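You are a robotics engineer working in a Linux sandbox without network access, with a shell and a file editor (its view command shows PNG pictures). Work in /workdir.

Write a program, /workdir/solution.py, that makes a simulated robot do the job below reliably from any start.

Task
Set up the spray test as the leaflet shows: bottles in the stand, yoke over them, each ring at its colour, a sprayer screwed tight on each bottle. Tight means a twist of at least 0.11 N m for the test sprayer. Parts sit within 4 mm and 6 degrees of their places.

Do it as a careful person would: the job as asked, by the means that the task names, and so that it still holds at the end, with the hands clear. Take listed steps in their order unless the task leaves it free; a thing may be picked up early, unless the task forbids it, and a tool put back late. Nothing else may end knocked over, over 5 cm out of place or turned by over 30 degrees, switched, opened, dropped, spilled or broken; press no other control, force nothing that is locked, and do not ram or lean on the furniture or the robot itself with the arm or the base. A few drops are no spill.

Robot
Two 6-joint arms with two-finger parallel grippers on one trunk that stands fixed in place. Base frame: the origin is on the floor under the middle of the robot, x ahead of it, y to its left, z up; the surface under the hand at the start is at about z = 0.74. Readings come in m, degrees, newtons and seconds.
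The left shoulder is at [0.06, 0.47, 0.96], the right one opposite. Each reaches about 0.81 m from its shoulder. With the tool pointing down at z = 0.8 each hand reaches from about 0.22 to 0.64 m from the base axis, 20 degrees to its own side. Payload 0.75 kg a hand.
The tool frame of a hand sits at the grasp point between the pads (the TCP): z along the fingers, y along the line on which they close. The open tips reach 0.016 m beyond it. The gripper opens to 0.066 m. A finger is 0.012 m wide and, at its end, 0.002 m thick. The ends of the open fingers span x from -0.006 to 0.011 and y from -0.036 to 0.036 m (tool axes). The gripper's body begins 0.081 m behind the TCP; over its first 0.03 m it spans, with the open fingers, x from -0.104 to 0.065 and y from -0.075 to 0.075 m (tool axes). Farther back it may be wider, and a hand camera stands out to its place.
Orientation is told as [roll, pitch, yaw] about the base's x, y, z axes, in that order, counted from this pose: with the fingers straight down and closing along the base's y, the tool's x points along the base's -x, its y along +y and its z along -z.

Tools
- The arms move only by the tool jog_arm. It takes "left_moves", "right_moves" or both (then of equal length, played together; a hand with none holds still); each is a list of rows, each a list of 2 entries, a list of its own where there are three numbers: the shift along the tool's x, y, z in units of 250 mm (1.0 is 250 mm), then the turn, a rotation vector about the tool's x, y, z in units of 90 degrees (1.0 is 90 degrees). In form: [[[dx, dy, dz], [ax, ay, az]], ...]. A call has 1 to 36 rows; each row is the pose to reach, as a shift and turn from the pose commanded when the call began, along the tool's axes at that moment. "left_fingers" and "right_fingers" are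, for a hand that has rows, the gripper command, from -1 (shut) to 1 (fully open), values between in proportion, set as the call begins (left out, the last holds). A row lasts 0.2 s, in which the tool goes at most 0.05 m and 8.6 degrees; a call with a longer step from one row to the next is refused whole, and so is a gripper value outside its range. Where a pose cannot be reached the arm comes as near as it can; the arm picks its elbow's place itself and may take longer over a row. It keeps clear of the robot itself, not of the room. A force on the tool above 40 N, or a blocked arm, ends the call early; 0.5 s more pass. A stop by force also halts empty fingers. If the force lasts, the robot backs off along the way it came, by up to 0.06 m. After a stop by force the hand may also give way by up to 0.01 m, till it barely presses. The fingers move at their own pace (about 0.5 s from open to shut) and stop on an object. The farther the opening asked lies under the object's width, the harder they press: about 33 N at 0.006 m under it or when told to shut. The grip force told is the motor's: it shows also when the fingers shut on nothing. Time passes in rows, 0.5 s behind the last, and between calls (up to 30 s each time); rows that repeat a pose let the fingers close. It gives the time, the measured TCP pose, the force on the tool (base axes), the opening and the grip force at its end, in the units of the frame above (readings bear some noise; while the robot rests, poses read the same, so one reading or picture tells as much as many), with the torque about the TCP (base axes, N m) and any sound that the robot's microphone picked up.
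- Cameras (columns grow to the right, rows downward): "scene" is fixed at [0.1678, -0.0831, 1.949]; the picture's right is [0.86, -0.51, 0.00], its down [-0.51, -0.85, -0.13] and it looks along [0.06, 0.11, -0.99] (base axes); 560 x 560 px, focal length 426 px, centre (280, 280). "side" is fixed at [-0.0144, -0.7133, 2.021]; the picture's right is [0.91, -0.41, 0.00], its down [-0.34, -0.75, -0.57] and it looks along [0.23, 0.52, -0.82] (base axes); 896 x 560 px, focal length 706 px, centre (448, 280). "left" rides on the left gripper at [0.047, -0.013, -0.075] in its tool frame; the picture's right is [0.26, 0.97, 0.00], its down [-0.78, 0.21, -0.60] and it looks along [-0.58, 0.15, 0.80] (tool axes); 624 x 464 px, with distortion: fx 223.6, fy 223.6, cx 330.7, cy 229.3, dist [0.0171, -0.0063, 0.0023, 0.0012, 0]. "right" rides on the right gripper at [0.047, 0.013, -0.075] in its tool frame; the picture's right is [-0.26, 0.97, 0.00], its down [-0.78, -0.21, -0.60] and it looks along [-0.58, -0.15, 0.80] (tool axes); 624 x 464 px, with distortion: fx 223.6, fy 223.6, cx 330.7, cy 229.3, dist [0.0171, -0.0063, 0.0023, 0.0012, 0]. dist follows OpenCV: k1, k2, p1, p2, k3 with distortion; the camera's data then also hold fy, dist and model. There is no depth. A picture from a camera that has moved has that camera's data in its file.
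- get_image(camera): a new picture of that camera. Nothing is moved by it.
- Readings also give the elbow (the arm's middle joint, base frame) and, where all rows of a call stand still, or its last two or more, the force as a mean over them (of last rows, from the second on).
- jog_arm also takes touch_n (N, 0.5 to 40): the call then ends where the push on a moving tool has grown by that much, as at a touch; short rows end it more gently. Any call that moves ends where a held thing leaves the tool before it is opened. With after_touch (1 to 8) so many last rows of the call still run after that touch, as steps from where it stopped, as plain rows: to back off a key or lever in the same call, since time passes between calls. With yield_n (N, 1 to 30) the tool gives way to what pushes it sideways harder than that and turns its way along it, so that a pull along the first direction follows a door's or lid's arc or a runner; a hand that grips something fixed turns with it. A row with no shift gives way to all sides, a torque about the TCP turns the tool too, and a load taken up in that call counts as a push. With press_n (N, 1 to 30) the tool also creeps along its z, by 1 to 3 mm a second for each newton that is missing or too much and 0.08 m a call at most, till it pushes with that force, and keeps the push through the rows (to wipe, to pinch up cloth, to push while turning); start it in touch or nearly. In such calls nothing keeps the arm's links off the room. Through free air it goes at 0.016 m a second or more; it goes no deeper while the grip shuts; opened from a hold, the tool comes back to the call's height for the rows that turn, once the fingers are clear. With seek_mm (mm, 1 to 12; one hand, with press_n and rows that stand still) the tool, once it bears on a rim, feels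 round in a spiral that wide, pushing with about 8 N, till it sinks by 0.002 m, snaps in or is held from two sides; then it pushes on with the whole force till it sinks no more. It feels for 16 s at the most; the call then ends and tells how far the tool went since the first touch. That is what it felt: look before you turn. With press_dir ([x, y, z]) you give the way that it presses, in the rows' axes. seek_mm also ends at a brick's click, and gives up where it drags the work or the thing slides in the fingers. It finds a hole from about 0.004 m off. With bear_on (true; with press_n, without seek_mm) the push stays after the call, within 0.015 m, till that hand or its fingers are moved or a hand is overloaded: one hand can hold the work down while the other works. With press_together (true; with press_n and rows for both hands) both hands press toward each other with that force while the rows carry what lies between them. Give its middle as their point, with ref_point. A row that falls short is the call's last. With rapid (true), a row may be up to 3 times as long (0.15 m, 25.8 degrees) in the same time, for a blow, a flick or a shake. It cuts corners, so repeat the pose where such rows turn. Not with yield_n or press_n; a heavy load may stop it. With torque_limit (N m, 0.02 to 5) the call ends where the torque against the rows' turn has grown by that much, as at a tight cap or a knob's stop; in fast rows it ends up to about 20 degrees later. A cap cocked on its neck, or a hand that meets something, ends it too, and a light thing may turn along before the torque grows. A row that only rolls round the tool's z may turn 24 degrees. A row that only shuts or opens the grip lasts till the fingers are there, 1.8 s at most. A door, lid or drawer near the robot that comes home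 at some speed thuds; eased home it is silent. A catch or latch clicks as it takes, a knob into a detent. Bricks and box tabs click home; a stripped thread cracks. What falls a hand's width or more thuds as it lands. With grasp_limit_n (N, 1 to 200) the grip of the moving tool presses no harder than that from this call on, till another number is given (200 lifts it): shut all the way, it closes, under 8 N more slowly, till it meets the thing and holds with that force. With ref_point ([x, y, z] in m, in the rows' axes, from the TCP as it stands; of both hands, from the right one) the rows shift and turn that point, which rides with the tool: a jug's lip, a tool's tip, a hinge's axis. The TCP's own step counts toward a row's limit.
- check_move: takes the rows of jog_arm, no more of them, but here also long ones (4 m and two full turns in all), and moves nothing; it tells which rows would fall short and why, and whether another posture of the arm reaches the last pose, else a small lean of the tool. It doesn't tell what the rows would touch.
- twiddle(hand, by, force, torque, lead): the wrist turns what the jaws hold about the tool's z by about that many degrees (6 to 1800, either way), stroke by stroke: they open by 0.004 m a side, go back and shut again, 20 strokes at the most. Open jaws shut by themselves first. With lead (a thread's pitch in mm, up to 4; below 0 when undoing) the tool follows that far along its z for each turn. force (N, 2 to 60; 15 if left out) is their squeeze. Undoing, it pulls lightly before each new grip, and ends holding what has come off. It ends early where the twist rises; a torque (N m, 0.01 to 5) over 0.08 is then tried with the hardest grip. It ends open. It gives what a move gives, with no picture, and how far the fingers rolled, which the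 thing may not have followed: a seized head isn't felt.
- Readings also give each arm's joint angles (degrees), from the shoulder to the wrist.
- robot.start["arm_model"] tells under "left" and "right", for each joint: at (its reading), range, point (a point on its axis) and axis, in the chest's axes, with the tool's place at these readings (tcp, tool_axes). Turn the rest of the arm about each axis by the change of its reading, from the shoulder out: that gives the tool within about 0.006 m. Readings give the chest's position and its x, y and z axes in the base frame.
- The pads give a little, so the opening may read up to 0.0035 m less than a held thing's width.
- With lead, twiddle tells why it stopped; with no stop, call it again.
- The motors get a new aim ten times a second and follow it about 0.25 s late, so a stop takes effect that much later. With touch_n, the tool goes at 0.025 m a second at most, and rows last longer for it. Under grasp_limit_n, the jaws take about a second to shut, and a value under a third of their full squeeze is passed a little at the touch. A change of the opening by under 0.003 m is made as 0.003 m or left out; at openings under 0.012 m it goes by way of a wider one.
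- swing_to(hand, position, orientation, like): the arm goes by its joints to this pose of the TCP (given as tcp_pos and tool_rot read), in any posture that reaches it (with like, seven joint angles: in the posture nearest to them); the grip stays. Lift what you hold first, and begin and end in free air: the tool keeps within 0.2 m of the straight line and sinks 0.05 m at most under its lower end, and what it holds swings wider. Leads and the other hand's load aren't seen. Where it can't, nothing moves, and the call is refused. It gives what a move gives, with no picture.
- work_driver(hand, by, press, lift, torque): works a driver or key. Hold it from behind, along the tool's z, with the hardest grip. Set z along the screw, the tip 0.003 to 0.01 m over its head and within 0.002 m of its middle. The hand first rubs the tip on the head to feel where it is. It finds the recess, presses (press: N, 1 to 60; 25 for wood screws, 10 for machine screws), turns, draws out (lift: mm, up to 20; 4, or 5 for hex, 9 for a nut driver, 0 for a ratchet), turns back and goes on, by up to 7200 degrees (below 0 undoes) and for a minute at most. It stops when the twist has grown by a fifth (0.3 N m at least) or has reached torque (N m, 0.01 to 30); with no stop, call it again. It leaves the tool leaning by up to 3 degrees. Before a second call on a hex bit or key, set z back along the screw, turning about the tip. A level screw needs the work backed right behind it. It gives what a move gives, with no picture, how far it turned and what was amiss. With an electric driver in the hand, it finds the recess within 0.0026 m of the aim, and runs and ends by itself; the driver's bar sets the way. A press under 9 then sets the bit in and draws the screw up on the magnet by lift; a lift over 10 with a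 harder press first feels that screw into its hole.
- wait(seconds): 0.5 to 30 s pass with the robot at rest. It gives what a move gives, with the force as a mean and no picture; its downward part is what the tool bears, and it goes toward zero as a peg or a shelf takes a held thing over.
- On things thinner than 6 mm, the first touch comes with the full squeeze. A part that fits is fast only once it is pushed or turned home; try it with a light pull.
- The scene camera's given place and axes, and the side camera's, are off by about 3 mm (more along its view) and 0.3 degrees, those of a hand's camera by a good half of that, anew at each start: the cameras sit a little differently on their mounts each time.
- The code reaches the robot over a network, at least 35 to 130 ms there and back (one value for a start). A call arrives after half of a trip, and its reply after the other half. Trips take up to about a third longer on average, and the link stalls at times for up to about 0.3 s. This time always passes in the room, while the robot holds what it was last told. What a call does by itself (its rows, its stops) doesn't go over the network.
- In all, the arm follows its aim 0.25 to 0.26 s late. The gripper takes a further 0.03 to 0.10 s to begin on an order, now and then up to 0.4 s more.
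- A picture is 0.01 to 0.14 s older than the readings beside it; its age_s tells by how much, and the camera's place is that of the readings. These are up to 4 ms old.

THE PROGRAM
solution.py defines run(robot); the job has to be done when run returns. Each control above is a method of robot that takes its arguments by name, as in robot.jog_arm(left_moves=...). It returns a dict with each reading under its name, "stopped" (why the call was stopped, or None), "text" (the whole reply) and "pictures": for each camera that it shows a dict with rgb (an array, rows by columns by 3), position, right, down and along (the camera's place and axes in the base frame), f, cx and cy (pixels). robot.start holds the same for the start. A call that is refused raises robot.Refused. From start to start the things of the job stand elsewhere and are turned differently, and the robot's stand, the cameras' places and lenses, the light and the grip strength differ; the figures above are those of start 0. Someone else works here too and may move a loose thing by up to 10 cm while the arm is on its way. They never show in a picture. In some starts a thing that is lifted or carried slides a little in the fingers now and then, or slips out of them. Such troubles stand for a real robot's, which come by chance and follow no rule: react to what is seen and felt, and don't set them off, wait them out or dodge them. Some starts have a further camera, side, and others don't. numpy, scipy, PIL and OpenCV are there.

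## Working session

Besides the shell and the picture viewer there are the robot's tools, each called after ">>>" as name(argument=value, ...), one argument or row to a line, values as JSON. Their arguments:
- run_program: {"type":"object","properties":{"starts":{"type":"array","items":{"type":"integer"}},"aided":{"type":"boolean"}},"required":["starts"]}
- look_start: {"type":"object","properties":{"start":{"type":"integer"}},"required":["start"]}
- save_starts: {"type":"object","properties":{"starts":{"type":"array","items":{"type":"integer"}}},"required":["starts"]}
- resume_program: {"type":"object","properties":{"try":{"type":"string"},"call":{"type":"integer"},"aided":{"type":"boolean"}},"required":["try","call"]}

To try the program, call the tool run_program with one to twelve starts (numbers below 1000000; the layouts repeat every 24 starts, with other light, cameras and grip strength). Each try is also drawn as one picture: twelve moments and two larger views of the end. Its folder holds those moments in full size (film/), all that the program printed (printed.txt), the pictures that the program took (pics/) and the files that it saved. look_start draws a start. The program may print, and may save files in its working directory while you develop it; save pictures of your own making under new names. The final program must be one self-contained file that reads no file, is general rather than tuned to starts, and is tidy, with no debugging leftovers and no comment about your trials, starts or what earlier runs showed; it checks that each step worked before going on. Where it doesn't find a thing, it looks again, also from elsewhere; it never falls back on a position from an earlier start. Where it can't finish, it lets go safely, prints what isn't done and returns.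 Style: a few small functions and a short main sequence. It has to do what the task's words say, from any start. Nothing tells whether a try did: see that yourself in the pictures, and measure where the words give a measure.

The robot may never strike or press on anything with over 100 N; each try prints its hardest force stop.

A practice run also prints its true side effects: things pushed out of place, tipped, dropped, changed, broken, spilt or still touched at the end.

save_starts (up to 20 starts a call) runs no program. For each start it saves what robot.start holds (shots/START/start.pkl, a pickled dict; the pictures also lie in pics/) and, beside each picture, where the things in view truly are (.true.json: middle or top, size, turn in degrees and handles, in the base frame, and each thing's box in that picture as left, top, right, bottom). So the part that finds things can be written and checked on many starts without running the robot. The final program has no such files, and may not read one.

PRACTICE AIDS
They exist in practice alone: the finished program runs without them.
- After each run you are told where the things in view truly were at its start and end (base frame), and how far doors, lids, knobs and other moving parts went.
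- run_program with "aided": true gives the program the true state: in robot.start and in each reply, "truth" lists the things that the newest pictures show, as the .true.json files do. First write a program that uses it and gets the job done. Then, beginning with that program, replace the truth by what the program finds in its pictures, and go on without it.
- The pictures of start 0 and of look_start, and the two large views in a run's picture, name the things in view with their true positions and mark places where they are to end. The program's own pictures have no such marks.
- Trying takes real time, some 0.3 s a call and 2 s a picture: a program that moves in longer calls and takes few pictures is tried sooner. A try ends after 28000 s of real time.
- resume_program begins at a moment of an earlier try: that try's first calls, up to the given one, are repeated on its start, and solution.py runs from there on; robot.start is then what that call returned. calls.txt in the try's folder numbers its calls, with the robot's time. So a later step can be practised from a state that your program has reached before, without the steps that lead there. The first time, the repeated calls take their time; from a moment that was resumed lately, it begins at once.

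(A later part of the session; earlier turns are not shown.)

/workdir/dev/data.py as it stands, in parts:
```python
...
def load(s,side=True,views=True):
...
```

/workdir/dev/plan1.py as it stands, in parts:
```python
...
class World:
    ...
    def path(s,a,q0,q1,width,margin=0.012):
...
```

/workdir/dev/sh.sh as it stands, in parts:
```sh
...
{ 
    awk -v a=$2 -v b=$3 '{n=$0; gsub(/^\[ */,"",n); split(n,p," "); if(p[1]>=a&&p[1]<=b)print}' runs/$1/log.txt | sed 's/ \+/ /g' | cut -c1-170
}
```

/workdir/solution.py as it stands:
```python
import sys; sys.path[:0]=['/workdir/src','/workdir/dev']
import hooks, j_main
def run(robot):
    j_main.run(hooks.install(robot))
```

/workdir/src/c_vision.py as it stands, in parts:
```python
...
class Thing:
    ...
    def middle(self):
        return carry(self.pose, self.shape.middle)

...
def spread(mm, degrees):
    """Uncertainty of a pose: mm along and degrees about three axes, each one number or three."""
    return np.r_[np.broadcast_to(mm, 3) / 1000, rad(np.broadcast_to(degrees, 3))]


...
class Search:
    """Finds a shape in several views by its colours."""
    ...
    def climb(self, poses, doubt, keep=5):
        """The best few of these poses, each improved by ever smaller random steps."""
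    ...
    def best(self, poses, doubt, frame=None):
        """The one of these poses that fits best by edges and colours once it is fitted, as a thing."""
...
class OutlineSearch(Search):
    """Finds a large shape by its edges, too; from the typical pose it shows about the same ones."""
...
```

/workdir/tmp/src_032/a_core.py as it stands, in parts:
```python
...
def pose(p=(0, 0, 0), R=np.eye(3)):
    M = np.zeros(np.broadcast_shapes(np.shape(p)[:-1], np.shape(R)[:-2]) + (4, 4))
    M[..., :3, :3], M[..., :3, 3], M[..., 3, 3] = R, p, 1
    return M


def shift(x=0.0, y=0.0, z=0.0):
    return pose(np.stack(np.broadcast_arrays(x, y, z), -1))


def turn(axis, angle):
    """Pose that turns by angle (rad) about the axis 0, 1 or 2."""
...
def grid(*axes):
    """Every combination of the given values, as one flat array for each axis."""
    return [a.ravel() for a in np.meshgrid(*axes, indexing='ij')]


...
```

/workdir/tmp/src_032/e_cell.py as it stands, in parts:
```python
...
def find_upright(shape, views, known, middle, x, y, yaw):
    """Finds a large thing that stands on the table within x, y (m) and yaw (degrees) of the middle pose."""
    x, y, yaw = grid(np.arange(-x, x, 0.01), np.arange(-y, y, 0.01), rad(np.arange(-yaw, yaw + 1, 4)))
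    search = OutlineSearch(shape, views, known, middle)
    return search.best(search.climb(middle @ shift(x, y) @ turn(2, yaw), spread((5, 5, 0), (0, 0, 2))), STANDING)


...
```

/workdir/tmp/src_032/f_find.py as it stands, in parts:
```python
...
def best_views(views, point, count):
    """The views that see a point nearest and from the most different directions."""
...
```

>>> run_program(
  starts=[171,176,177,158,163,161,164,165,155,154],
)

```text
start 171: the program ran to its end; ended at 1224 s after 577 calls; force stops 0; side effects: none; picture: runs/034_start171/film.png
truly, at the start (base frame, m): neck yoke middle [0.484, 0.244, 0.76], turned -92.0 degrees; square test bottle middle [0.465, 0.483, 0.797], turned -37.0 degrees; blue lane ring middle [0.348, -0.334, 0.745], turned -45.0 degrees; square test bottle middle [0.323, 0.411, 0.797], turned -38.0 degrees; red lane ring middle [0.246, -0.18, 0.745], turned 128.0 degrees; square test bottle middle [0.34, 0.307, 0.797], turned 16.0 degrees; green lane ring middle [0.263, -0.372, 0.745], turned 27.0 degrees; square test bottle middle [0.319, 0.138, 0.797], turned 79.0 degrees; yellow lane ring middle [0.282, -0.294, 0.745], turned -96.0 degrees; test sprayer middle [0.382, -0.172, 0.756], turned -79.0 degrees; test sprayer middle [0.413, -0.297, 0.837], turned -90.0 degrees; test sprayer middle [0.518, -0.303, 0.755], turned 73.0 degrees; test sprayer middle [0.493, -0.376, 0.758], turned -71.0 degrees; leaflet middle [0.696, 0.05, 0.873], turned -93.0 degrees
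truly, at the end (base frame, m): neck yoke middle [0.391, -0.02, 0.853], turned -90.0 degrees; square test bottle middle [0.444, 0.034, 0.807], turned -92.0 degrees; blue lane ring middle [0.444, 0.034, 0.844], turned 53.0 degrees; square test bottle middle [0.336, 0.034, 0.807], turned -92.0 degrees; red lane ring middle [0.444, -0.073, 0.844], turned 26.0 degrees; square test bottle middle [0.336, -0.074, 0.807], turned -3.0 degrees; green lane ring middle [0.336, 0.034, 0.844], turned -57.0 degrees; square test bottle middle [0.444, -0.074, 0.807], turned 87.0 degrees; yellow lane ring middle [0.337, -0.074, 0.844], turned -85.0 degrees; test sprayer middle [0.443, -0.067, 0.837], turned -168.0 degrees; test sprayer middle [0.438, 0.038, 0.837], turned -121.0 degrees; test sprayer middle [0.336, -0.067, 0.837], turned 176.0 degrees; test sprayer middle [0.338, 0.041, 0.837], turned 163.0 degrees
Setback: the yoke is not where it should be
The spray test is set up.

start 176: the program ran to its end; ended at 1317 s after 606 calls; force stops 0; side effects: none; picture: runs/034_start176/film.png
truly, at the start (base frame, m): neck yoke middle [0.456, 0.257, 0.76], turned -94.0 degrees; square test bottle middle [0.383, 0.462, 0.797], turned -67.0 degrees; blue lane ring middle [0.253, -0.374, 0.745], turned -22.0 degrees; square test bottle middle [0.262, 0.33, 0.797], turned -31.0 degrees; red lane ring middle [0.25, -0.082, 0.745], turned -49.0 degrees; square test bottle middle [0.312, 0.178, 0.797], turned -125.0 degrees; green lane ring middle [0.309, -0.459, 0.745], turned 74.0 degrees; square test bottle middle [0.26, 0.085, 0.797], turned -125.0 degrees; yellow lane ring middle [0.309, -0.205, 0.745], turned 126.0 degrees; test sprayer middle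 [0.437, -0.182, 0.756], turned 50.0 degrees; test sprayer middle [0.473, -0.285, 0.754], turned 15.0 degrees; test sprayer middle [0.534, -0.374, 0.755], turned -67.0 degrees; test sprayer middle [0.411, -0.469, 0.757], turned -9.0 degrees; leaflet middle [0.702, 0.008, 0.873], turned -80.0 degrees
truly, at the end (base frame, m): neck yoke middle [0.391, -0.02, 0.853], turned -90.0 degrees; square test bottle middle [0.336, -0.074, 0.807], turned -92.0 degrees; blue lane ring middle [0.445, 0.034, 0.844], turned 128.0 degrees; square test bottle middle [0.336, 0.034, 0.807], turned -92.0 degrees; red lane ring middle [0.444, -0.073, 0.844], turned -129.0 degrees; square test bottle middle [0.444, 0.034, 0.807], turned -92.0 degrees; green lane ring middle [0.336, 0.034, 0.844], turned -97.0 degrees; square test bottle middle [0.444, -0.074, 0.807], turned 178.0 degrees; yellow lane ring middle [0.337, -0.073, 0.844], turned 125.0 degrees; test sprayer middle [0.444, -0.067, 0.837], turned 178.0 degrees; test sprayer middle [0.335, -0.067, 0.837], turned -175.0 degrees; test sprayer middle [0.337, 0.041, 0.837], turned 171.0 degrees; test sprayer middle [0.441, 0.028, 0.837], turned -30.0 degrees
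The spray test is set up.

start 177: the program ran to its end; ended at 1189 s after 571 calls; force stops 0; side effects: none; picture: runs/034_start177/film.png
truly, at the start (base frame, m): neck yoke middle [0.445, 0.327, 0.76], turned -96.0 degrees; square test bottle middle [0.355, 0.538, 0.797], turned -4.0 degrees; blue lane ring middle [0.262, -0.277, 0.745], turned -71.0 degrees; square test bottle middle [0.257, 0.374, 0.797], turned 176.0 degrees; red lane ring middle [0.256, -0.108, 0.745], turned -117.0 degrees; square test bottle middle [0.298, 0.303, 0.797], turned -94.0 degrees; green lane ring middle [0.313, -0.422, 0.745], turned -84.0 degrees; square test bottle middle [0.261, 0.228, 0.797], turned 180.0 degrees; yellow lane ring middle [0.335, -0.247, 0.745], turned -62.0 degrees; test sprayer middle [0.413, -0.138, 0.765], turned -161.0 degrees; test sprayer middle [0.512, -0.255, 0.754], turned 0.0 degrees; test sprayer middle [0.413, -0.303, 0.837], turned -90.0 degrees; test sprayer middle [0.43, -0.395, 0.771], turned 11.0 degrees
truly, at the end (base frame, m): neck yoke middle [0.391, 0.031, 0.853], turned -90.0 degrees; square test bottle middle [0.336, -0.024, 0.807], turned -92.0 degrees; blue lane ring middle [0.444, 0.084, 0.844], turned 65.0 degrees; square test bottle middle [0.336, 0.084, 0.807], turned 179.0 degrees; red lane ring middle [0.444, -0.023, 0.844], turned 170.0 degrees; square test bottle middle [0.444, -0.024, 0.807], turned 88.0 degrees; green lane ring middle [0.337, 0.084, 0.844], turned -115.0 degrees; square test bottle middle [0.444, 0.084, 0.807], turned 177.0 degrees; yellow lane ring middle [0.337, -0.024, 0.844], turned -100.0 degrees; test sprayer middle [0.336, -0.017, 0.837], turned 177.0 degrees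; test sprayer middle [0.342, 0.08, 0.837], turned 56.0 degrees; test sprayer middle [0.44, 0.09, 0.837], turned -145.0 degrees; test sprayer middle [0.444, -0.017, 0.837], turned 177.0 degrees
The spray test is set up.

start 158: the program ran to its end; ended at 1407 s after 655 calls; force stops 0; side effects: none; picture: runs/034_start158/film.png
truly, at the start (base frame, m): neck yoke middle [0.393, 0.325, 0.76], turned -103.0 degrees; square test bottle middle [0.282, 0.534, 0.797], turned 119.0 degrees; blue lane ring middle [0.27, -0.34, 0.745], turned 165.0 degrees; square test bottle middle [0.249, 0.403, 0.797], turned 177.0 degrees; red lane ring middle [0.222, -0.176, 0.745], turned 55.0 degrees; square test bottle middle [0.245, 0.294, 0.797], turned -80.0 degrees; green lane ring middle [0.28, -0.414, 0.745], turned 144.0 degrees; square test bottle middle [0.215, 0.178, 0.797], turned 78.0 degrees; yellow lane ring middle [0.206, -0.262, 0.745], turned -92.0 degrees; test sprayer middle [0.365, -0.135, 0.771], turned -139.0 degrees; test sprayer middle [0.461, -0.254, 0.757], turned 101.0 degrees; test sprayer middle [0.345, -0.318, 0.757], turned 75.0 degrees; test sprayer middle [0.382, -0.401, 0.757], turned 12.0 degrees; leaflet middle [0.654, 0.062, 0.873], turned -87.0 degrees
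truly, at the end (base frame, m): neck yoke middle [0.339, 0.029, 0.853], turned -90.0 degrees; square test bottle middle [0.286, -0.024, 0.807], turned -2.0 degrees; blue lane ring middle [0.394, 0.083, 0.844], turned -99.0 degrees; red lane ring middle [0.393, -0.024, 0.844], turned -72.0 degrees; square test bottle middle [0.394, -0.024, 0.807], turned -179.0 degrees; green lane ring middle [0.286, 0.083, 0.844], turned -25.0 degrees; square test bottle middle [0.286, 0.084, 0.807], turned 178.0 degrees; yellow lane ring middle [0.285, -0.024, 0.844], turned 140.0 degrees; test sprayer middle [0.287, -0.031, 0.837], turned 5.0 degrees; test sprayer middle [0.293, 0.086, 0.837], turned 104.0 degrees; test sprayer middle [0.391, -0.017, 0.837], turned -157.0 degrees; test sprayer middle [0.397, 0.09, 0.837], turned 157.0 degrees
Setback: the sprayer is not where it should be
Setback: the blue ring is not where it should be
Setback: the right arm was stopped: stopped in row 4 (right hand): the held thing left the tool; the commanded pose is now the measured one
The spray test is set up.

start 163: the program ran to its end; ended at 1390 s after 638 calls; force stops 0; side effects: none; picture: runs/034_start163/film.png
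truly, at the start (base frame, m): neck yoke middle [0.44, 0.373, 0.76], turned -85.0 degrees; square test bottle middle [0.281, 0.507, 0.797], turned 42.0 degrees; blue lane ring middle [0.291, -0.274, 0.745], turned 3.0 degrees; square test bottle middle [0.292, 0.411, 0.797], turned -83.0 degrees; red lane ring middle [0.35, -0.159, 0.745], turned -99.0 degrees; square test bottle middle [0.287, 0.334, 0.797], turned -164.0 degrees; green lane ring middle [0.287, -0.372, 0.745], turned 98.0 degrees; square test bottle middle [0.377, 0.209, 0.797], turned -101.0 degrees; yellow lane ring middle [0.273, -0.165, 0.745], turned 27.0 degrees; test sprayer middle [0.485, -0.174, 0.752], turned -129.0 degrees; test sprayer middle [0.499, -0.254, 0.757], turned 27.0 degrees; test sprayer middle [0.505, -0.34, 0.753], turned -1.0 degrees; test sprayer middle [0.413, -0.359, 0.837], turned -90.0 degrees
truly, at the end (base frame, m): neck yoke middle [0.391, 0.03, 0.853], turned -90.0 degrees; square test bottle middle [0.336, 0.084, 0.807], turned -2.0 degrees; blue lane ring middle [0.445, 0.084, 0.844], turned 141.0 degrees; square test bottle middle [0.336, -0.024, 0.807], turned -92.0 degrees; red lane ring middle [0.445, -0.024, 0.844], turned -71.0 degrees; green lane ring middle [0.337, 0.084, 0.844], turned -114.0 degrees; square test bottle middle [0.444, -0.024, 0.807], turned -93.0 degrees; yellow lane ring middle [0.337, -0.025, 0.844], turned 36.0 degrees; test sprayer middle [0.34, -0.018, 0.837], turned 147.0 degrees; test sprayer middle [0.342, 0.088, 0.837], turned 124.0 degrees; test sprayer middle [0.444, -0.017, 0.837], turned 177.0 degrees; test sprayer middle [0.44, 0.09, 0.837], turned -144.0 degrees
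The spray test is set up.

start 161: the program ran to its end; ended at 1344 s after 639 calls; force stops 0; side effects: none; picture: runs/034_start161/film.png
truly, at the start (base frame, m): neck yoke middle [0.48, 0.43, 0.76], turned -84.0 degrees; square test bottle middle [0.488, 0.61, 0.797], turned -48.0 degrees; blue lane ring middle [0.347, -0.196, 0.745], turned -177.0 degrees; square test bottle middle [0.337, 0.492, 0.797], turned 65.0 degrees; red lane ring middle [0.3, 0.017, 0.745], turned 23.0 degrees; square test bottle middle [0.328, 0.405, 0.797], turned -94.0 degrees; green lane ring middle [0.322, -0.314, 0.745], turned 152.0 degrees; square test bottle middle [0.312, 0.321, 0.797], turned -160.0 degrees; yellow lane ring middle [0.327, -0.122, 0.745], turned -75.0 degrees; test sprayer middle [0.459, -0.002, 0.812], turned 117.0 degrees; test sprayer middle [0.463, -0.147, 0.837], turned -90.0 degrees; test sprayer middle [0.341, -0.201, 0.769], turned -33.0 degrees; test sprayer middle [0.494, -0.239, 0.765], turned -32.0 degrees; leaflet middle [0.706, 0.189, 0.873], turned -84.0 degrees
truly, at the end (base frame, m): neck yoke middle [0.441, 0.13, 0.853], turned -90.0 degrees; square test bottle middle [0.494, 0.076, 0.807], turned -2.0 degrees; blue lane ring middle [0.495, 0.184, 0.844], turned -83.0 degrees; square test bottle middle [0.386, 0.076, 0.807], turned -2.0 degrees; red lane ring middle [0.495, 0.076, 0.844], turned 19.0 degrees; square test bottle middle [0.386, 0.184, 0.807], turned -92.0 degrees; green lane ring middle [0.387, 0.184, 0.844], turned 110.0 degrees; square test bottle middle [0.494, 0.184, 0.807], turned 178.0 degrees; yellow lane ring middle [0.387, 0.076, 0.844], turned 66.0 degrees; test sprayer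 middle [0.489, 0.178, 0.837], turned -40.0 degrees; test sprayer middle [0.491, 0.083, 0.837], turned -160.0 degrees; test sprayer middle [0.384, 0.177, 0.837], turned -17.0 degrees; test sprayer middle [0.386, 0.083, 0.837], turned 178.0 degrees
Setback: the sprayer is not where it should be
The spray test is set up.

start 164: the program ran to its end; ended at 1279 s after 592 calls; force stops 0; side effects: none; picture: runs/034_start164/film.png
truly, at the start (base frame, m): neck yoke middle [0.544, 0.307, 0.76], turned -95.0 degrees; square test bottle middle [0.381, 0.439, 0.797], turned 129.0 degrees; blue lane ring middle [0.365, -0.224, 0.745], turned 104.0 degrees; square test bottle middle [0.373, 0.343, 0.797], turned -54.0 degrees; red lane ring middle [0.452, -0.202, 0.745], turned -5.0 degrees; square test bottle middle [0.406, 0.267, 0.797], turned -92.0 degrees; green lane ring middle [0.364, -0.52, 0.745], turned -133.0 degrees; square test bottle middle [0.408, 0.196, 0.797], turned 21.0 degrees; yellow lane ring middle [0.416, -0.305, 0.745], turned 116.0 degrees; test sprayer middle [0.603, -0.249, 0.757], turned 88.0 degrees; test sprayer middle [0.513, -0.297, 0.837], turned -90.0 degrees; test sprayer middle [0.513, -0.353, 0.837], turned -90.0 degrees; test sprayer middle [0.578, -0.411, 0.757], turned -73.0 degrees
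truly, at the end (base frame, m): neck yoke middle [0.491, -0.02, 0.853], turned -90.0 degrees; square test bottle middle [0.436, 0.034, 0.807], turned 178.0 degrees; blue lane ring middle [0.545, 0.034, 0.844], turned -160.0 degrees; square test bottle middle [0.436, -0.074, 0.807], turned 88.0 degrees; red lane ring middle [0.545, -0.073, 0.844], turned 18.0 degrees; square test bottle middle [0.544, 0.034, 0.807], turned 88.0 degrees; green lane ring middle [0.437, 0.034, 0.844], turned 50.0 degrees; square test bottle middle [0.544, -0.074, 0.807], turned -91.0 degrees; yellow lane ring middle [0.437, -0.074, 0.844], turned 20.0 degrees; test sprayer middle [0.436, -0.067, 0.837], turned 179.0 degrees; test sprayer middle [0.544, -0.081, 0.837], turned -1.0 degrees; test sprayer middle [0.542, 0.041, 0.837], turned -167.0 degrees; test sprayer middle [0.443, 0.036, 0.837], turned 104.0 degrees
The spray test is set up.

start 165: the program ran to its end; ended at 1317 s after 625 calls; force stops 0; side effects: none; picture: runs/034_start165/film.png
truly, at the start (base frame, m): neck yoke middle [0.411, 0.435, 0.76], turned -95.0 degrees; square test bottle middle [0.242, 0.614, 0.797], turned 165.0 degrees; blue lane ring middle [0.209, -0.228, 0.745], turned 118.0 degrees; square test bottle middle [0.242, 0.502, 0.797], turned -94.0 degrees; red lane ring middle [0.253, -0.063, 0.745], turned -126.0 degrees; square test bottle middle [0.245, 0.364, 0.797], turned 93.0 degrees; green lane ring middle [0.456, -0.345, 0.745], turned 28.0 degrees; square test bottle middle [0.222, 0.284, 0.797], turned 35.0 degrees; yellow lane ring middle [0.24, -0.146, 0.745], turned 150.0 degrees; test sprayer middle [0.455, -0.071, 0.755], turned -174.0 degrees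; test sprayer middle [0.363, -0.147, 0.837], turned -90.0 degrees; test sprayer middle [0.469, -0.19, 0.758], turned -90.0 degrees; test sprayer middle [0.387, -0.303, 0.757], turned 117.0 degrees; leaflet middle [0.619, 0.13, 0.873], turned -90.0 degrees
truly, at the end (base frame, m): neck yoke middle [0.341, 0.13, 0.853], turned -90.0 degrees; square test bottle middle [0.286, 0.076, 0.807], turned 88.0 degrees; blue lane ring middle [0.394, 0.184, 0.844], turned -114.0 degrees; square test bottle middle [0.286, 0.184, 0.807], turned 179.0 degrees; red lane ring middle [0.395, 0.076, 0.844], turned -95.0 degrees; square test bottle middle [0.394, 0.076, 0.807], turned 87.0 degrees; green lane ring middle [0.287, 0.184, 0.844], turned -38.0 degrees; square test bottle middle [0.394, 0.184, 0.807], turned -3.0 degrees; yellow lane ring middle [0.287, 0.076, 0.844], turned 66.0 degrees; test sprayer middle [0.286, 0.083, 0.837], turned 175.0 degrees; test sprayer middle [0.387, 0.186, 0.837], turned -107.0 degrees; test sprayer middle [0.39, 0.082, 0.837], turned -145.0 degrees; test sprayer middle [0.287, 0.177, 0.837], turned 8.0 degrees
The spray test is set up.

start 155: the program ran to its end; ended at 1233 s after 570 calls; force stops 0; side effects: none; picture: runs/034_start155/film.png
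truly, at the start (base frame, m): neck yoke middle [0.561, 0.456, 0.76], turned 176.0 degrees; square test bottle middle [0.288, 0.612, 0.797], turned -88.0 degrees; blue lane ring middle [0.282, -0.258, 0.745], turned 52.0 degrees; square test bottle middle [0.344, 0.504, 0.797], turned -121.0 degrees; red lane ring middle [0.265, -0.017, 0.745], turned -154.0 degrees; square test bottle middle [0.265, 0.312, 0.797], turned -66.0 degrees; green lane ring middle [0.326, -0.36, 0.745], turned 71.0 degrees; square test bottle middle [0.352, 0.401, 0.797], turned -12.0 degrees; yellow lane ring middle [0.268, -0.142, 0.745], turned -12.0 degrees; test sprayer middle [0.413, -0.091, 0.837], turned -90.0 degrees; test sprayer middle [0.413, -0.147, 0.837], turned -90.0 degrees; test sprayer middle [0.543, -0.237, 0.757], turned 166.0 degrees; test sprayer middle [0.457, -0.351, 0.757], turned 22.0 degrees; leaflet middle [0.616, 0.074, 0.873], turned -98.0 degrees
truly, at the end (base frame, m): neck yoke middle [0.391, 0.13, 0.853], turned -90.0 degrees; square test bottle middle [0.336, 0.184, 0.807], turned 178.0 degrees; blue lane ring middle [0.445, 0.184, 0.844], turned -174.0 degrees; square test bottle middle [0.336, 0.076, 0.807], turned 178.0 degrees; red lane ring middle [0.444, 0.076, 0.844], turned -26.0 degrees; square test bottle middle [0.444, 0.076, 0.807], turned -92.0 degrees; green lane ring middle [0.337, 0.184, 0.844], turned -160.0 degrees; square test bottle middle [0.444, 0.184, 0.807], turned -2.0 degrees; yellow lane ring middle [0.337, 0.076, 0.844], turned 135.0 degrees; test sprayer middle [0.44, 0.082, 0.837], turned -144.0 degrees; test sprayer middle [0.45, 0.188, 0.837], turned 119.0 degrees; test sprayer middle [0.339, 0.082, 0.837], turned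 155.0 degrees; test sprayer middle [0.342, 0.187, 0.837], turned 117.0 degrees
The spray test is set up.

start 154: the program ran to its end; ended at 1260 s after 588 calls; force stops 0; side effects: none; picture: runs/034_start154/film.png
truly, at the start (base frame, m): neck yoke middle [0.445, 0.425, 0.76], turned -81.0 degrees; square test bottle middle [0.298, 0.53, 0.797], turned -72.0 degrees; blue lane ring middle [0.26, -0.285, 0.745], turned -62.0 degrees; square test bottle middle [0.281, 0.442, 0.797], turned -64.0 degrees; red lane ring middle [0.31, -0.09, 0.745], turned -56.0 degrees; square test bottle middle [0.326, 0.254, 0.797], turned -89.0 degrees; green lane ring middle [0.343, -0.403, 0.745], turned -148.0 degrees; square test bottle middle [0.257, 0.246, 0.797], turned -158.0 degrees; yellow lane ring middle [0.304, -0.188, 0.745], turned -77.0 degrees; test sprayer middle [0.498, -0.166, 0.757], turned 65.0 degrees; test sprayer middle [0.413, -0.197, 0.837], turned -90.0 degrees; test sprayer middle [0.413, -0.253, 0.837], turned -90.0 degrees; test sprayer middle [0.494, -0.348, 0.757], turned -111.0 degrees; leaflet middle [0.669, 0.08, 0.873], turned -90.0 degrees
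truly, at the end (base frame, m): neck yoke middle [0.391, 0.08, 0.853], turned -90.0 degrees; square test bottle middle [0.336, 0.134, 0.807], turned 178.0 degrees; blue lane ring middle [0.445, 0.133, 0.844], turned -137.0 degrees; square test bottle middle [0.336, 0.026, 0.807], turned -92.0 degrees; red lane ring middle [0.445, 0.026, 0.844], turned -85.0 degrees; square test bottle middle [0.444, 0.026, 0.807], turned -3.0 degrees; green lane ring middle [0.337, 0.133, 0.844], turned 154.0 degrees; square test bottle middle [0.444, 0.134, 0.807], turned 179.0 degrees; yellow lane ring middle [0.337, 0.026, 0.844], turned -18.0 degrees; test sprayer middle [0.44, 0.128, 0.837], turned -39.0 degrees; test sprayer middle [0.438, 0.03, 0.837], turned -129.0 degrees; test sprayer middle [0.331, 0.139, 0.837], turned -137.0 degrees; test sprayer middle [0.334, 0.033, 0.837], turned -169.0 degrees
The spray test is set up.
```

```bash
cd /workdir; for s in 171 176 177 158 163 161 164 165 155 154; do echo "-- $s"; grep -E "SETBACK|setback|cranked|!!|deliver (back)" runs/034_start$s/log.txt | sed 's/ \+/ /g' | cut -c1-110; grep -c peck runs/034_start$s/log.txt; done
```

```text
-- 171
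[ 180 421] SETBACK the yoke is not where it should be
[ 365 794] cranked 102 True share 0.72 gone 455 turned 451 lean 0.3 [-1.09 0.11 -2.9 ]
[ 447 950] cranked 100 True share 0.69 gone 460 turned 452 lean 0.5 [ 0.35 -0.34 -3.44]
[ 511 1084] cranked 102 True share 0.64 gone 460 turned 452 lean 0.5 [ 0.36 0.5 -4.42]
[ 576 1218] cranked 102 True share 0.68 gone 460 turned 451 lean 0.9 [ 0.52 0.08 -3.78]
5
-- 176
[ 406 893] cranked 98 True share 0.69 gone 445 turned 451 lean 0.3 [-0.15 -0.06 -4.26]
[ 471 1029] cranked 100 True share 0.74 gone 455 turned 450 lean 1.0 [ 0.26 0.31 -3.66]
[ 541 1174] cranked 102 True share 0.67 gone 450 turned 451 lean 0.2 [-0.28 0.15 -3.85]
[ 605 1310] cranked 101 True share 0.73 gone 460 turned 451 lean 1.3 [ 0.4 0.44 -4.17]
5
-- 177
[ 332 693] cranked 106 True share 0.71 gone 460 turned 452 lean 0.2 [-0.33 0.86 -3.12]
[ 395 821] cranked 100 True share 0.74 gone 455 turned 450 lean 1.0 [ 0.23 -0.14 -3.88]
[ 484 1005] cranked 103 True share 0.79 gone 460 turned 451 lean 1.4 [ 0.54 -0.49 -3.09]
[ 570 1182] cranked 102 True share 0.73 gone 455 turned 449 lean 1.3 [ 0.33 -0.03 -3.9 ]
3
-- 158
[ 195 438] setback the sprayer is not where it should be
[ 195 438] SETBACK the sprayer is not where it should be
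[ 213 477] SETBACK the blue ring is not where it should be
[ 411 895] cranked 101 True share 0.64 gone 455 turned 451 lean 0.3 [ 0.47 -0.17 -4.15]
[ 476 1028] cranked 100 True share 0.76 gone 460 turned 451 lean 0.8 [ 0.12 0.05 -4.04]
[ 559 1202] cranked 99 True share 0.71 gone 455 turned 451 lean 0.4 [ 0.43 -0. -2.89]
[ 571 1234] !! call 571 stopped stopped in row 4 (right hand): the held thing left the tool; the commanded pos
[ 571 1234] setback the right arm was stopped: stopped in row 4 (right hand): the held thing left the tool; th
[ 572 1235] SETBACK the right arm was stopped: stopped in row 4 (right hand): the held thing left the tool; th
[ 654 1400] cranked 101 True share 0.66 gone 455 turned 454 lean 0.2 [-0.31 -0.64 -2.73]
1
-- 163
[ 324 726] cranked 107 True share 0.66 gone 465 turned 451 lean 1.0 [ 0.48 0.86 -3.61]
[ 408 898] cranked 102 True share 0.77 gone 460 turned 452 lean 0.8 [ 0.77 -0.46 -4.03]
[ 485 1058] setback the sprayer has turned in the fingers
[ 560 1220] cranked 99 True share 0.62 gone 455 turned 451 lean 0.4 [ 0.44 0.44 -4.27]
[ 622 1354] cranked 101 True share 0.79 gone 450 turned 442 lean 0.7 [ 0.14 -0.54 -3.69]
[ 637 1383] cranked 12 True share 0.91 gone 5 turned 3 lean 0.8 [ 0.68 -0.65 -0.49]
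9
-- 161
[ 405 868] cranked 97 True share 0.74 gone 445 turned 452 lean 1.3 [-0.64 -1.2 -3.4 ]
[ 485 1026] cranked 104 True share 0.73 gone 455 turned 451 lean 0.8 [-0.3 0.48 -4. ]
[ 550 1153] cranked 100 True share 0.89 gone 440 turned 453 lean 0.5 [ 0.16 -0.12 -2.11]
[ 554 1166] SETBACK the sprayer is not where it should be
[ 638 1338] cranked 103 True share 0.64 gone 455 turned 451 lean 0.5 [ 0.64 0.48 -4.12]
6
-- 164
[ 351 778] cranked 102 True share 1.00 gone 440 turned 431 lean 2.6 [ 0.07 -0.79 -3.63]
[ 369 810] cranked 18 True share 0.69 gone 30 turned 22 lean 0.4 [-1.21 0.47 0.05]
[ 440 953] cranked 108 False share 0.78 gone 480 turned 448 lean 0.8 [-0.7 0.5 -3.59]
[ 460 990] cranked 15 True share 0.74 gone 15 turned 1 lean 0.1 [ 0.71 -0.22 0.68]
[ 527 1132] cranked 100 True share 0.77 gone 460 turned 450 lean 1.1 [-0.62 -0.36 -3.85]
[ 591 1272] cranked 100 True share 0.71 gone 455 turned 450 lean 1.1 [ 0.35 0.27 -3.75]
3
-- 165
[ 376 812] cranked 102 True share 0.73 gone 455 turned 452 lean 0.2 [-0.72 -0.38 -3.23]
[ 440 945] cranked 102 True share 0.70 gone 460 turned 451 lean 0.1 [-0.3 -0.32 -2.9 ]
[ 528 1111] cranked 101 True share 0.83 gone 450 turned 454 lean 0.6 [-0.17 -0.57 -1.85]
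[ 624 1311] cranked 103 True share 0.65 gone 455 turned 452 lean 0.8 [ 0.22 -0.51 -3.78]
10
-- 155
[ 357 785] cranked 101 True share 0.65 gone 460 turned 451 lean 1.0 [ 0.06 0.11 -3.51]
[ 422 920] cranked 103 True share 0.69 gone 460 turned 451 lean 0.3 [-0.93 0.21 -2.41]
[ 487 1062] cranked 101 True share 0.68 gone 465 turned 451 lean 0.5 [ 0.35 -0.44 -3.22]
[ 569 1226] cranked 101 True share 0.63 gone 460 turned 451 lean 0.3 [ 0.38 -0.03 -4.33]
1
-- 154
[ 353 781] cranked 98 True share 0.74 gone 440 turned 451 lean 0.5 [-0.1 -0.69 -2.62]
[ 432 939] cranked 102 True share 0.71 gone 460 turned 452 lean 0.2 [-0.34 0.11 -2.56]
[ 520 1112] cranked 102 True share 0.72 gone 460 turned 451 lean 0.4 [-0.43 0.03 -3.07]
[ 587 1253] cranked 105 True share 0.70 gone 460 turned 452 lean 0.7 [ 0.03 0.64 -3.01]
12
```

View /workdir/runs/034_start158/film.png

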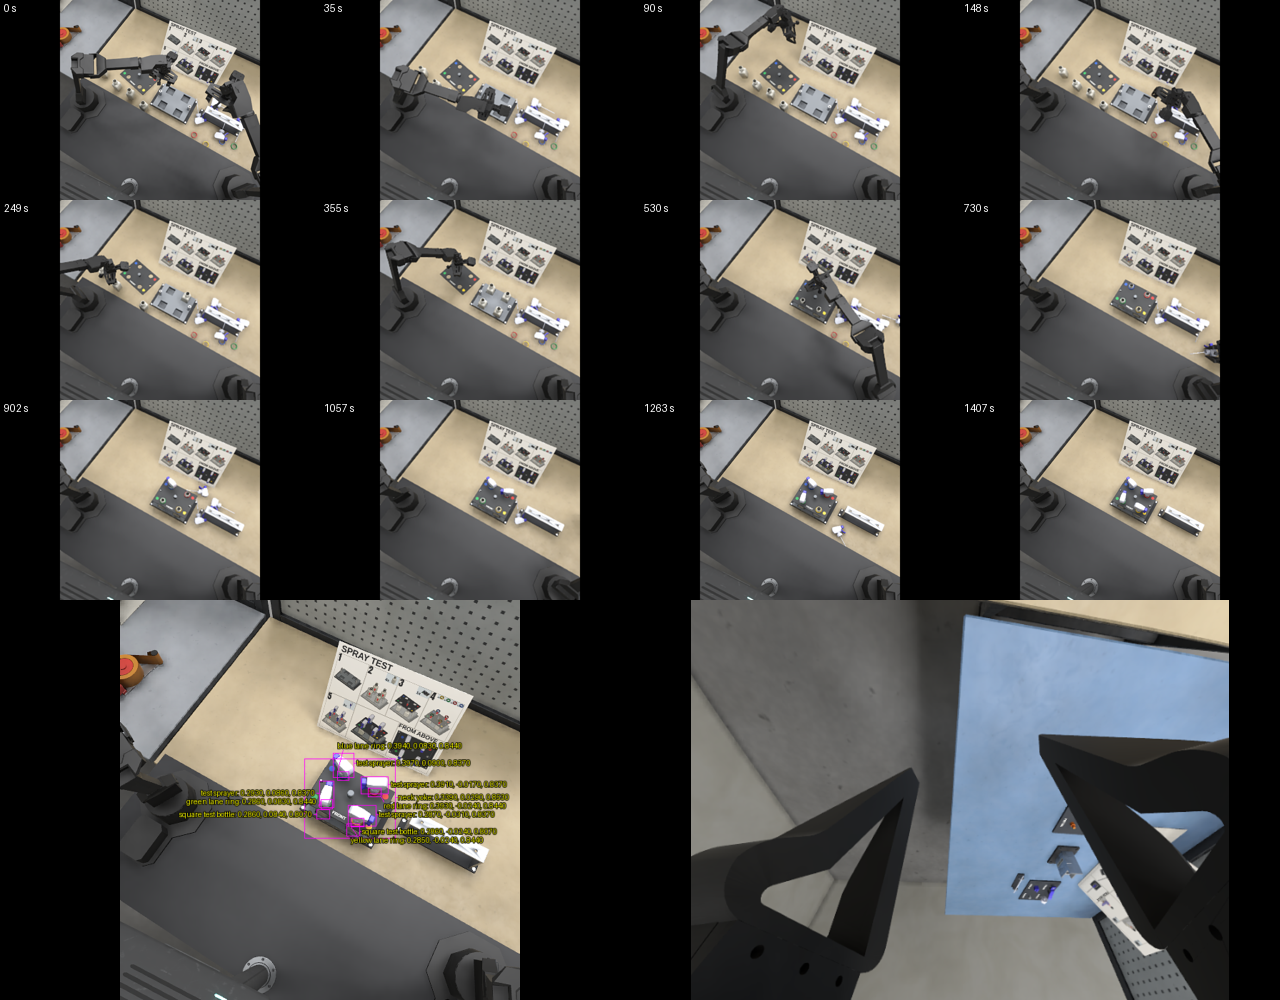

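```bash
cd /workdir; cat dev/data.py; cat dev/build.py; cat dev/stub_drop.py dev/inject.py
```

```text
import sys,glob; sys.path[:0]=['/workdir/src','/workdir/dev']
from fake import *
from rec import calls
from e_cell import *
def folder(s): return sorted(glob.glob(f'/workdir/runs/02[234]_start{s}'))[-1]
def load(s,side=True,views=True):
    d=folder(s); C=pickle.load(open(d+'/cal.pkl','rb')); it=calls(d); start=next(it)[2]
    r=Kin(start); cell=Cell(r); cell.fixed=C['fixed']; cell.tints=C['tints']
    if not side: cell.fixed.pop('side',None)
    for a,e in zip(cell.arms,C['errors']): a.errors=e
    cell.fixtures=[Thing(n,sh,p) for (n,sh),p in zip((('stand',STAND),('rack',RACK),('leaflet',LEAFLET)),C['fixtures'])]
    cell.stand,cell.leaflet=cell.fixtures[0],cell.fixtures[2]
    truth={}; cell.robot=Still(start,{})
    for name,kw,rep in it:
        if name=='get_image':
            for t in rep['truth']: truth[t['name'],tuple(np.round(np.array(t['centre'])/.012))]=t
            if views and (kw['camera']!='side' or side): cell.robot.pics=rep['pictures']; cell.picture({'left':cell.arms[0],'right':cell.arms[1]}.get(kw['camera'],kw['camera']))
        else:
            for a in cell.arms: a.read(rep); a.goal=a.q
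    cell.robot=r
    # true stand place
    p=cell.stand.pose[:3,3]; true=np.array([.34+.05*round((p[0]-.34)/.05),.03+.05*round((p[1]-.03)/.05),.74])
    cell.to_true=pose(true)@inv(cell.stand.pose)
    return cell,[t for t in truth.values() if t['name']!='leaflet']
CENTRE={'sprayer':(.007,0,-.015),'bottle':(0,0,.057),'yoke':(0,0,.02),'ring':(0,0,.005)}
def compare(cell,thing,truth):
    kind=thing.name.split()[-1]; M=cell.to_true@thing.pose; c=carry(M,CENTRE[kind])
    t=min((t for t in truth if all(w in t['name'] for w in thing.name.split())),key=lambda t:norm(c-t['centre']))
    return (c-t['centre'])*1000,deg(lean(M))-t['tilt'],t
"""concatenates src/*.py into one file, without the development hooks"""
import ast,glob,sys,re
HEAD='''"""Sets up the spray test: bottles into the stand, the yoke over them, the rings, and a sprayer screwed tight on each bottle.

The parts are found by fitting their shapes to the pictures. Each arm learns its own errors by looking at the stand.
Every part is looked at before it is taken, in the hand, and after it is let go; what is not as planned is looked for anew.
"""
'''
out=[HEAD]
for f in sorted(glob.glob('/workdir/src/[a-z]_*.py')):
    s=open(f).read(); lines=s.split('\n'); drop=set()
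    for n in ast.walk(ast.parse(s)):
        hook=isinstance(n,ast.Expr) and isinstance(n.value,ast.Call) and getattr(n.value.func,'id','') in('note','show','judge')
        if hook or isinstance(n,ast.ImportFrom) and n.names[0].name=='*': drop|=set(range(n.lineno-1,n.end_lineno))
    out.append('\n'.join(l for i,l in enumerate(lines) if i not in drop).strip('\n')+'\n\n\n')
text=''.join(out).rstrip('\n')+'\n'; tree=ast.parse(text)
open(sys.argv[1] if len(sys.argv)>1 else '/workdir/solution.py','w').write(text)
# lint: names never read
words=re.findall(r'\w+',text)
for n in ast.walk(tree):
    if isinstance(n,(ast.FunctionDef,ast.ClassDef)) and words.count(n.name)<2 and not n.name.startswith('__') and n.name!='run': print('unused def',n.name)
    if isinstance(n,ast.FunctionDef):
        st={x.id for x in ast.walk(n) if isinstance(x,ast.Name) and isinstance(x.ctx,ast.Store)}|{a.arg for a in n.args.args}
        ld={x.id for x in ast.walk(n) if isinstance(x,ast.Name) and isinstance(x.ctx,ast.Load)}
        if st-ld-{'_','self'}: print('unused in',n.name,st-ld-{'_','self'})
for n in tree.body:
    if isinstance(n,ast.Assign):
        for x in ast.walk(n.targets[0]):
            if isinstance(x,ast.Name) and words.count(x.id)<2: print('unused const',x.id)
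print(text.count('\n'),'lines; over 140 wide:',sum(len(l)>140 for l in text.split('\n')))
import sys; sys.path[:0]=['/workdir/src','/workdir/dev']
import hooks, j_main, inject
def run(robot):
    inject.install(dict(bottle=.35,yoke=.5,ring=.25,sprayer=.3))
    j_main.run(hooks.install(robot))
"""development only: lets go of some loads in mid-carry, to practise the recovery"""
import os,re,numpy as np
def install(share,kinds=('bottle','yoke','ring','sprayer')):
    import j_main as J,builtins
    R=np.random.default_rng(int(re.search(r'start(\d+)',os.getcwd()).group(1))); st={'arm':None,'done':set()}
    f0,s0=J.fetch,J.Arm.send
    def fetch(cell,move):
        f0(cell,move); k=move.part.name.split()[-1]
        st['arm']=move.arm if id(move.part) not in st['done'] and R.random()<share[k] else None; st['row']=int(R.choice([3,4,5,6,7,8,10,12]))
    def send(arm,commands,**o):
        if st['arm'] is arm and arm.load and not o:
            r=st['row']
            if len(commands)<r+9: st['row']=max(1,r-3); return s0(arm,commands)
            st['arm']=None; st['done'].add(id(arm.load)); s0(arm,commands[:r]); builtins.note('   !! INJECTED drop',arm.load.name,arm.load.middle())
            s0(arm,commands[r:r+3],**{arm.side+'_fingers':float(min(1,2*(arm.hold.width+.016)/.066-1))}); s0(arm,[commands[r+2]]*3); s0(arm,[commands[r+2]]*4,**{arm.side+'_fingers':-1.})
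            arm.aim,arm.goal,arm.sure=arm.aim,arm.q,False
            raise J.Setback('injected: the held thing left the tool')
        return s0(arm,commands,**o)
    J.fetch,J.Arm.send=fetch,send; J.MOST_SETBACKS=25
```

```bash
cd /workdir; export OMP_NUM_THREADS=1 OPENBLAS_NUM_THREADS=1; cat > tmp/t55.py <<'EOF'
import sys,builtins,time; sys.path[:0]=['/workdir/src','/workdir/dev']
builtins.note=builtins.show=builtins.judge=lambda *a:None
from data import *
from j_main import *
np.set_printoptions(precision=1,suppress=True)
for s in map(int,sys.argv[1:]):
    cell,truth=load(s); ref=cell.fixtures[1].pose; out=[]
    fixed=[v for v in cell.views if isinstance(v.camera,str)]
    for names in (('scene',),('scene','side')):
        views=[[v for v in fixed if v.camera==n][-1] for n in names if any(v.camera==n for v in fixed)]
        t=time.time(); r=find_upright(RACK,views,[cell.stand],cell.stand.pose@shift(0,-0.3),0.1,0.1,12)
        g=gap(ref,r.pose); out.append('%s share %.2f %s %.1f° %.0fs'%(len(views),r.share,g[:2]*1000,deg(g[5]),time.time()-t))
        sh=Fit(r,best_views(cell.views,r.middle(),7),[cell.stand],STANDING).share
        g=gap(ref,r.pose); out.append('-> %.2f %s %.1f°'%(sh,g[:2]*1000,deg(g[5])))
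    print(s,*out,flush=True)
EOF
(timeout 560 python tmp/t55.py $(seq 0 11) > tmp/oA.txt 2>&1 &); timeout 560 python tmp/t55.py $(seq 12 23) > tmp/oB.txt 2>&1; sleep 8; cat tmp/oA.txt tmp/oB.txt
```

```text
0 1 share 0.82 [-0.6  0.4] 0.1° 0s -> 0.72 [-0.2 -0.2] -0.1° 2 share 0.73 [-0.4  0.6] 0.1° 0s -> 0.72 [-0.3 -0.2] -0.1°
1 1 share 0.77 [ 0.4 -1.3] -0.1° 0s -> 0.66 [-0.  -0.1] 0.0° 2 share 0.70 [ 0.4 -1.3] -0.1° 0s -> 0.65 [-0.  -0.1] 0.0°
2 1 share 0.74 [-0.3  0.6] -0.3° 0s -> 0.64 [ 0.5 -0.1] 0.1° 2 share 0.74 [-0.8  0.3] 0.0° 0s -> 0.64 [ 0.5 -0.1] 0.1°
3 1 share 0.81 [-0.2 -0.2] 0.0° 0s -> 0.71 [-0.1 -0.5] -0.1° 2 share 0.79 [-0.2 -0.4] -0.0° 0s -> 0.71 [-0.1 -0.5] -0.1°
4 1 share 0.89 [-3.1 -3.1] -0.2° 0s -> 0.68 [-0.6  0.1] 0.0° 2 share 0.88 [-2.3 -3.9] -0.2° 0s -> 0.68 [-0.6  0.1] 0.0°
5 1 share 0.87 [ 1.2 -0.2] -0.0° 0s -> 0.62 [-0.4  0.1] -0.0° 2 share 0.65 [ 1.2 -0.2] -0.0° 0s -> 0.62 [-0.4  0.1] -0.0°
6 1 share 0.76 [-0.1  0.3] -0.1° 0s -> 0.69 [-0.6  0.1] -0.0° 2 share 0.66 [-0.5  0.3] 0.1° 0s -> 0.70 [-0.6  0.1] -0.0°
7 1 share 0.80 [1.3 0.3] 0.3° 0s -> 0.70 [ 0.3 -0.1] 0.1° 2 share 0.71 [1.3 0.2] 0.4° 0s -> 0.70 [ 0.3 -0.1] 0.1°
8 1 share 0.78 [ 1.  -0.3] 0.2° 0s -> 0.66 [-0.3 -0.3] -0.1° 2 share 0.76 [1.  0.3] 0.1° 0s -> 0.66 [-0.3 -0.3] -0.1°
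9 1 share 0.73 [0.8 0.7] 0.1° 0s -> 0.62 [ 0.1 -0.3] 0.0° 2 share 0.66 [0.5 0.5] 0.0° 0s -> 0.61 [ 0.  -0.1] 0.1°
10 1 share 0.77 [ 0.3 -0.3] 0.0° 0s -> 0.65 [0.5 0.2] 0.0° 2 share 0.75 [ 0.2 -0.9] -0.0° 0s -> 0.65 [0.5 0.2] 0.0°
11 1 share 0.78 [-1.2 -0.8] -0.0° 0s -> 0.59 [-0.1  0.5] 0.1° 2 share 0.72 [-1.2 -0.6] -0.0° 0s -> 0.59 [-0.1  0.4] 0.1°
12 1 share 0.89 [-1.7 -0.7] -0.0° 0s -> 0.65 [ 0.2 -0.5] 0.0° 2 share 0.67 [-0.8 -1. ] 0.4° 0s -> 0.66 [ 0.2 -0.5] 0.0°
13 1 share 0.82 [ 0.8 -2.1] 0.4° 0s -> 0.65 [ 0.5 -0.1] 0.0° 2 share 0.74 [ 0.7 -0.4] 0.3° 0s -> 0.65 [ 0.5 -0.1] 0.0°
14 1 share 0.78 [ 0.9 -0.6] -0.1° 0s -> 0.64 [ 0.1 -0.3] -0.1° 2 share 0.71 [ 0.9 -0.4] -0.0° 0s -> 0.65 [ 0.1 -0.3] -0.1°
15 1 share 0.83 [ 1.1 -0.3] 0.1° 0s -> 0.72 [ 0.3 -0.3] 0.1° 2 share 0.83 [ 1.1 -0.3] 0.1° 0s -> 0.72 [ 0.3 -0.3] 0.1°
16 1 share 0.70 [ 0.1 -0.6] 0.0° 0s -> 0.65 [ 0. -0.] 0.0° 2 share 0.72 [-0.2 -0.2] -0.1° 0s -> 0.65 [0. 0.] 0.0°
17 1 share 0.69 [ 0.  46.9] -0.2° 0s -> 0.44 [-0.2 47.9] -0.0° 2 share 0.71 [-0.2 -0. ] -0.1° 0s -> 0.68 [-0.2 -0.4] -0.1°
18 1 share 0.78 [-1.3 -0.8] 0.4° 0s -> 0.62 [-0.9 -0. ] -0.2° 2 share 0.72 [-0.7 -1.1] 0.2° 0s -> 0.62 [-0.9 -0. ] -0.2°
19 1 share 0.54 [-7.8 41.1] -8.4° 0s -> 0.26 [-6.3 38.9] -6.9° 2 share 0.60 [1.  0.3] 0.1° 0s -> 0.59 [-0.1  0.1] -0.0°
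20 1 share 0.73 [0.3 0.4] 0.1° 0s -> 0.69 [-0.3  0.2] -0.0° 2 share 0.68 [ 0.5 -0.7] 0.1° 0s -> 0.69 [-0.3  0.2] -0.0°
21 1 share 0.82 [-0.  -1.1] 0.2° 0s -> 0.66 [0.4 0.1] 0.1° 2 share 0.56 [-0.2 -1.2] 0.2° 0s -> 0.66 [0.4 0.1] 0.1°
22 1 share 0.84 [-0.1  0.1] 0.1° 0s -> 0.74 [ 0.1 -0.2] 0.1° 2 share 0.86 [-0.2  0.2] 0.1° 0s -> 0.74 [ 0.1 -0.1] 0.1°
23 1 share 0.92 [0.3 0. ] 0.2° 0s -> 0.73 [ 1.2 -0.5] 0.3° 2 share 0.85 [0.2 0. ] 0.1° 0s -> 0.73 [ 1.2 -0.5] 0.3°
```

```bash
cd /workdir; export OMP_NUM_THREADS=1 OPENBLAS_NUM_THREADS=1; cat > tmp/t56.py <<'EOF'
import sys,builtins,time; sys.path[:0]=['/workdir/src','/workdir/dev']
builtins.note=builtins.show=builtins.judge=lambda *a:None
from data import *
from j_main import *
np.set_printoptions(precision=1,suppress=True)
def cands(shape, views, known, middle, x, y, yaw,keep):
    x, y, yaw = grid(np.arange(-x, x, 0.01), np.arange(-y, y, 0.01), rad(np.arange(-yaw, yaw + 1, 4)))
    return OutlineSearch(shape, views, known, middle).climb(middle @ shift(x, y) @ turn(2, yaw), spread((5, 5, 0), (0, 0, 2)),keep)
for s in map(int,sys.argv[1:]):
    cell,truth=load(s,side=False); ref=cell.fixtures[1].pose; out=[]
    fixed=[v for v in cell.views if isinstance(v.camera,str)]
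    for rep in range(3):
        mid=cell.stand.pose@shift(rng.uniform(-.02,.02),-0.3+rng.uniform(-.02,.02))
        views=best_views(cell.views,mid[:3,3]+.06*Z,6)
        t=time.time(); P=cands(RACK,fixed[-1:]+views,[cell.stand],mid,0.1,0.1,12,5)
        r=Search(RACK,views,[cell.stand]).best(P,STANDING)
        g=gap(ref,r.pose); out.append('| %.2f %s %.1f° %.0fs'%(r.share,g[:2]*1000,deg(g[5]),time.time()-t))
    print(s,*out,flush=True)
EOF
(timeout 560 python tmp/t56.py $(seq 0 11) > tmp/oA.txt 2>&1 &); timeout 560 python tmp/t56.py $(seq 12 23) > tmp/oB.txt 2>&1; sleep 8; cat tmp/oA.txt tmp/oB.txt
```

```text
0 | 0.72 [-0.1 -0.2] -0.1° 1s | 0.76 [-0.2 -0.2] -0.1° 1s | 0.72 [-0.1 -0.2] -0.1° 1s
1 | 0.64 [-0.1 -0.1] 0.0° 1s | 0.68 [-0.3 -0.2] -0.1° 1s | 0.69 [-0.3 -0.2] -0.1° 1s
2 | 0.68 [ 0.5 -0. ] 0.1° 1s | 0.67 [ 0.5 -0.2] 0.1° 1s | 0.68 [ 0.5 -0. ] 0.1° 1s
3 | 0.69 [-0.1 -0.5] -0.1° 1s | 0.70 [ 0.1 -0.5] -0.1° 1s | 0.70 [ 0.1 -0.5] -0.1° 1s
4 | 0.69 [-0.6 -0.1] 0.0° 1s | 0.69 [-0.6 -0.1] 0.0° 1s | 0.69 [-0.6 -0.1] 0.0° 1s
5 | 0.70 [0.  0.1] -0.0° 1s | 0.70 [0.  0.1] -0.0° 1s | 0.69 [0.1 0. ] -0.0° 1s
6 | 0.65 [-0.5  0.5] 0.1° 1s | 0.65 [-0.5  0.6] 0.1° 1s | 0.68 [-0.6  0.1] -0.0° 1s
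7 | 0.67 [ 0.1 -0.1] 0.1° 1s | 0.66 [ 0.3 -0.2] 0.0° 1s | 0.64 [0.4 0.1] 0.0° 1s
8 | 0.73 [-0.2 -0.3] -0.0° 1s | 0.67 [-0.2 -0.4] -0.0° 1s | 0.67 [-0.2 -0.4] -0.0° 1s
9 | 0.61 [ 0.1 -0.2] 0.0° 1s | 0.60 [ 0. -0.] 0.0° 1s | 0.60 [ 0. -0.] 0.0° 1s
10 | 0.67 [0.4 0.2] 0.1° 1s | 0.67 [0.4 0.2] 0.1° 1s | 0.63 [0.6 0.2] 0.0° 1s
11 | 0.60 [-0.1  0.5] 0.1° 1s | 0.60 [-0.1  0.5] 0.1° 1s | 0.60 [-0.1  0.5] 0.1° 1s
12 | 0.64 [-0.1 -0.3] -0.0° 1s | 0.65 [-0.1 -0.2] -0.0° 1s | 0.65 [-0.1 -0.2] -0.0° 1s
13 | 0.64 [ 0.6 -0.2] 0.1° 1s | 0.64 [ 0.6 -0.2] 0.1° 1s | 0.66 [ 0.5 -0.3] 0.1° 1s
14 | 0.58 [ 0.  -0.2] -0.1° 1s | 0.58 [ 0.  -0.2] -0.1° 1s | 0.63 [ 0.1 -0.1] -0.0° 1s
15 | 0.70 [ 0.2 -0.2] 0.1° 1s | 0.70 [ 0.3 -0.3] 0.1° 1s | 0.70 [ 0.3 -0.3] 0.1° 1s
16 | 0.66 [ 0.1 -0.2] 0.0° 1s | 0.55 [-0.3  0.3] 0.2° 1s | 0.62 [-0.  -0.2] 0.1° 1s
17 | 0.70 [-0.3 -0.6] -0.2° 1s | 0.72 [-0.2 -0.4] -0.1° 1s | 0.70 [-0.4 -0.4] -0.1° 1s
18 | 0.65 [-0.8 -0.2] -0.1° 1s | 0.63 [-0.8 -0.5] 0.0° 1s | 0.66 [-0.8 -0.2] -0.1° 1s
19 | 0.72 [-0.3  0.1] 0.0° 1s | 0.71 [ 0.1 -0. ] 0.0° 1s | 0.72 [-0.3  0.1] 0.0° 1s
20 | 0.70 [-0.3  0.1] -0.0° 1s | 0.70 [-0.3  0.4] -0.0° 1s | 0.71 [-0.2  0.5] -0.1° 1s
21 | 0.67 [0.4 0.1] 0.1° 1s | 0.69 [ 0.4 -0.1] 0.0° 1s | 0.67 [0.4 0.1] 0.1° 1s
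22 | 0.71 [ 0.1 -0.2] 0.0° 1s | 0.71 [ 0.1 -0.2] 0.0° 1s | 0.71 [ 0.1 -0.2] 0.0° 1s
23 | 0.71 [ 1.5 -0.5] 0.3° 1s | 0.72 [ 1.1 -0.4] 0.1° 1s | 0.71 [ 1.5 -0.5] 0.3° 1s
```

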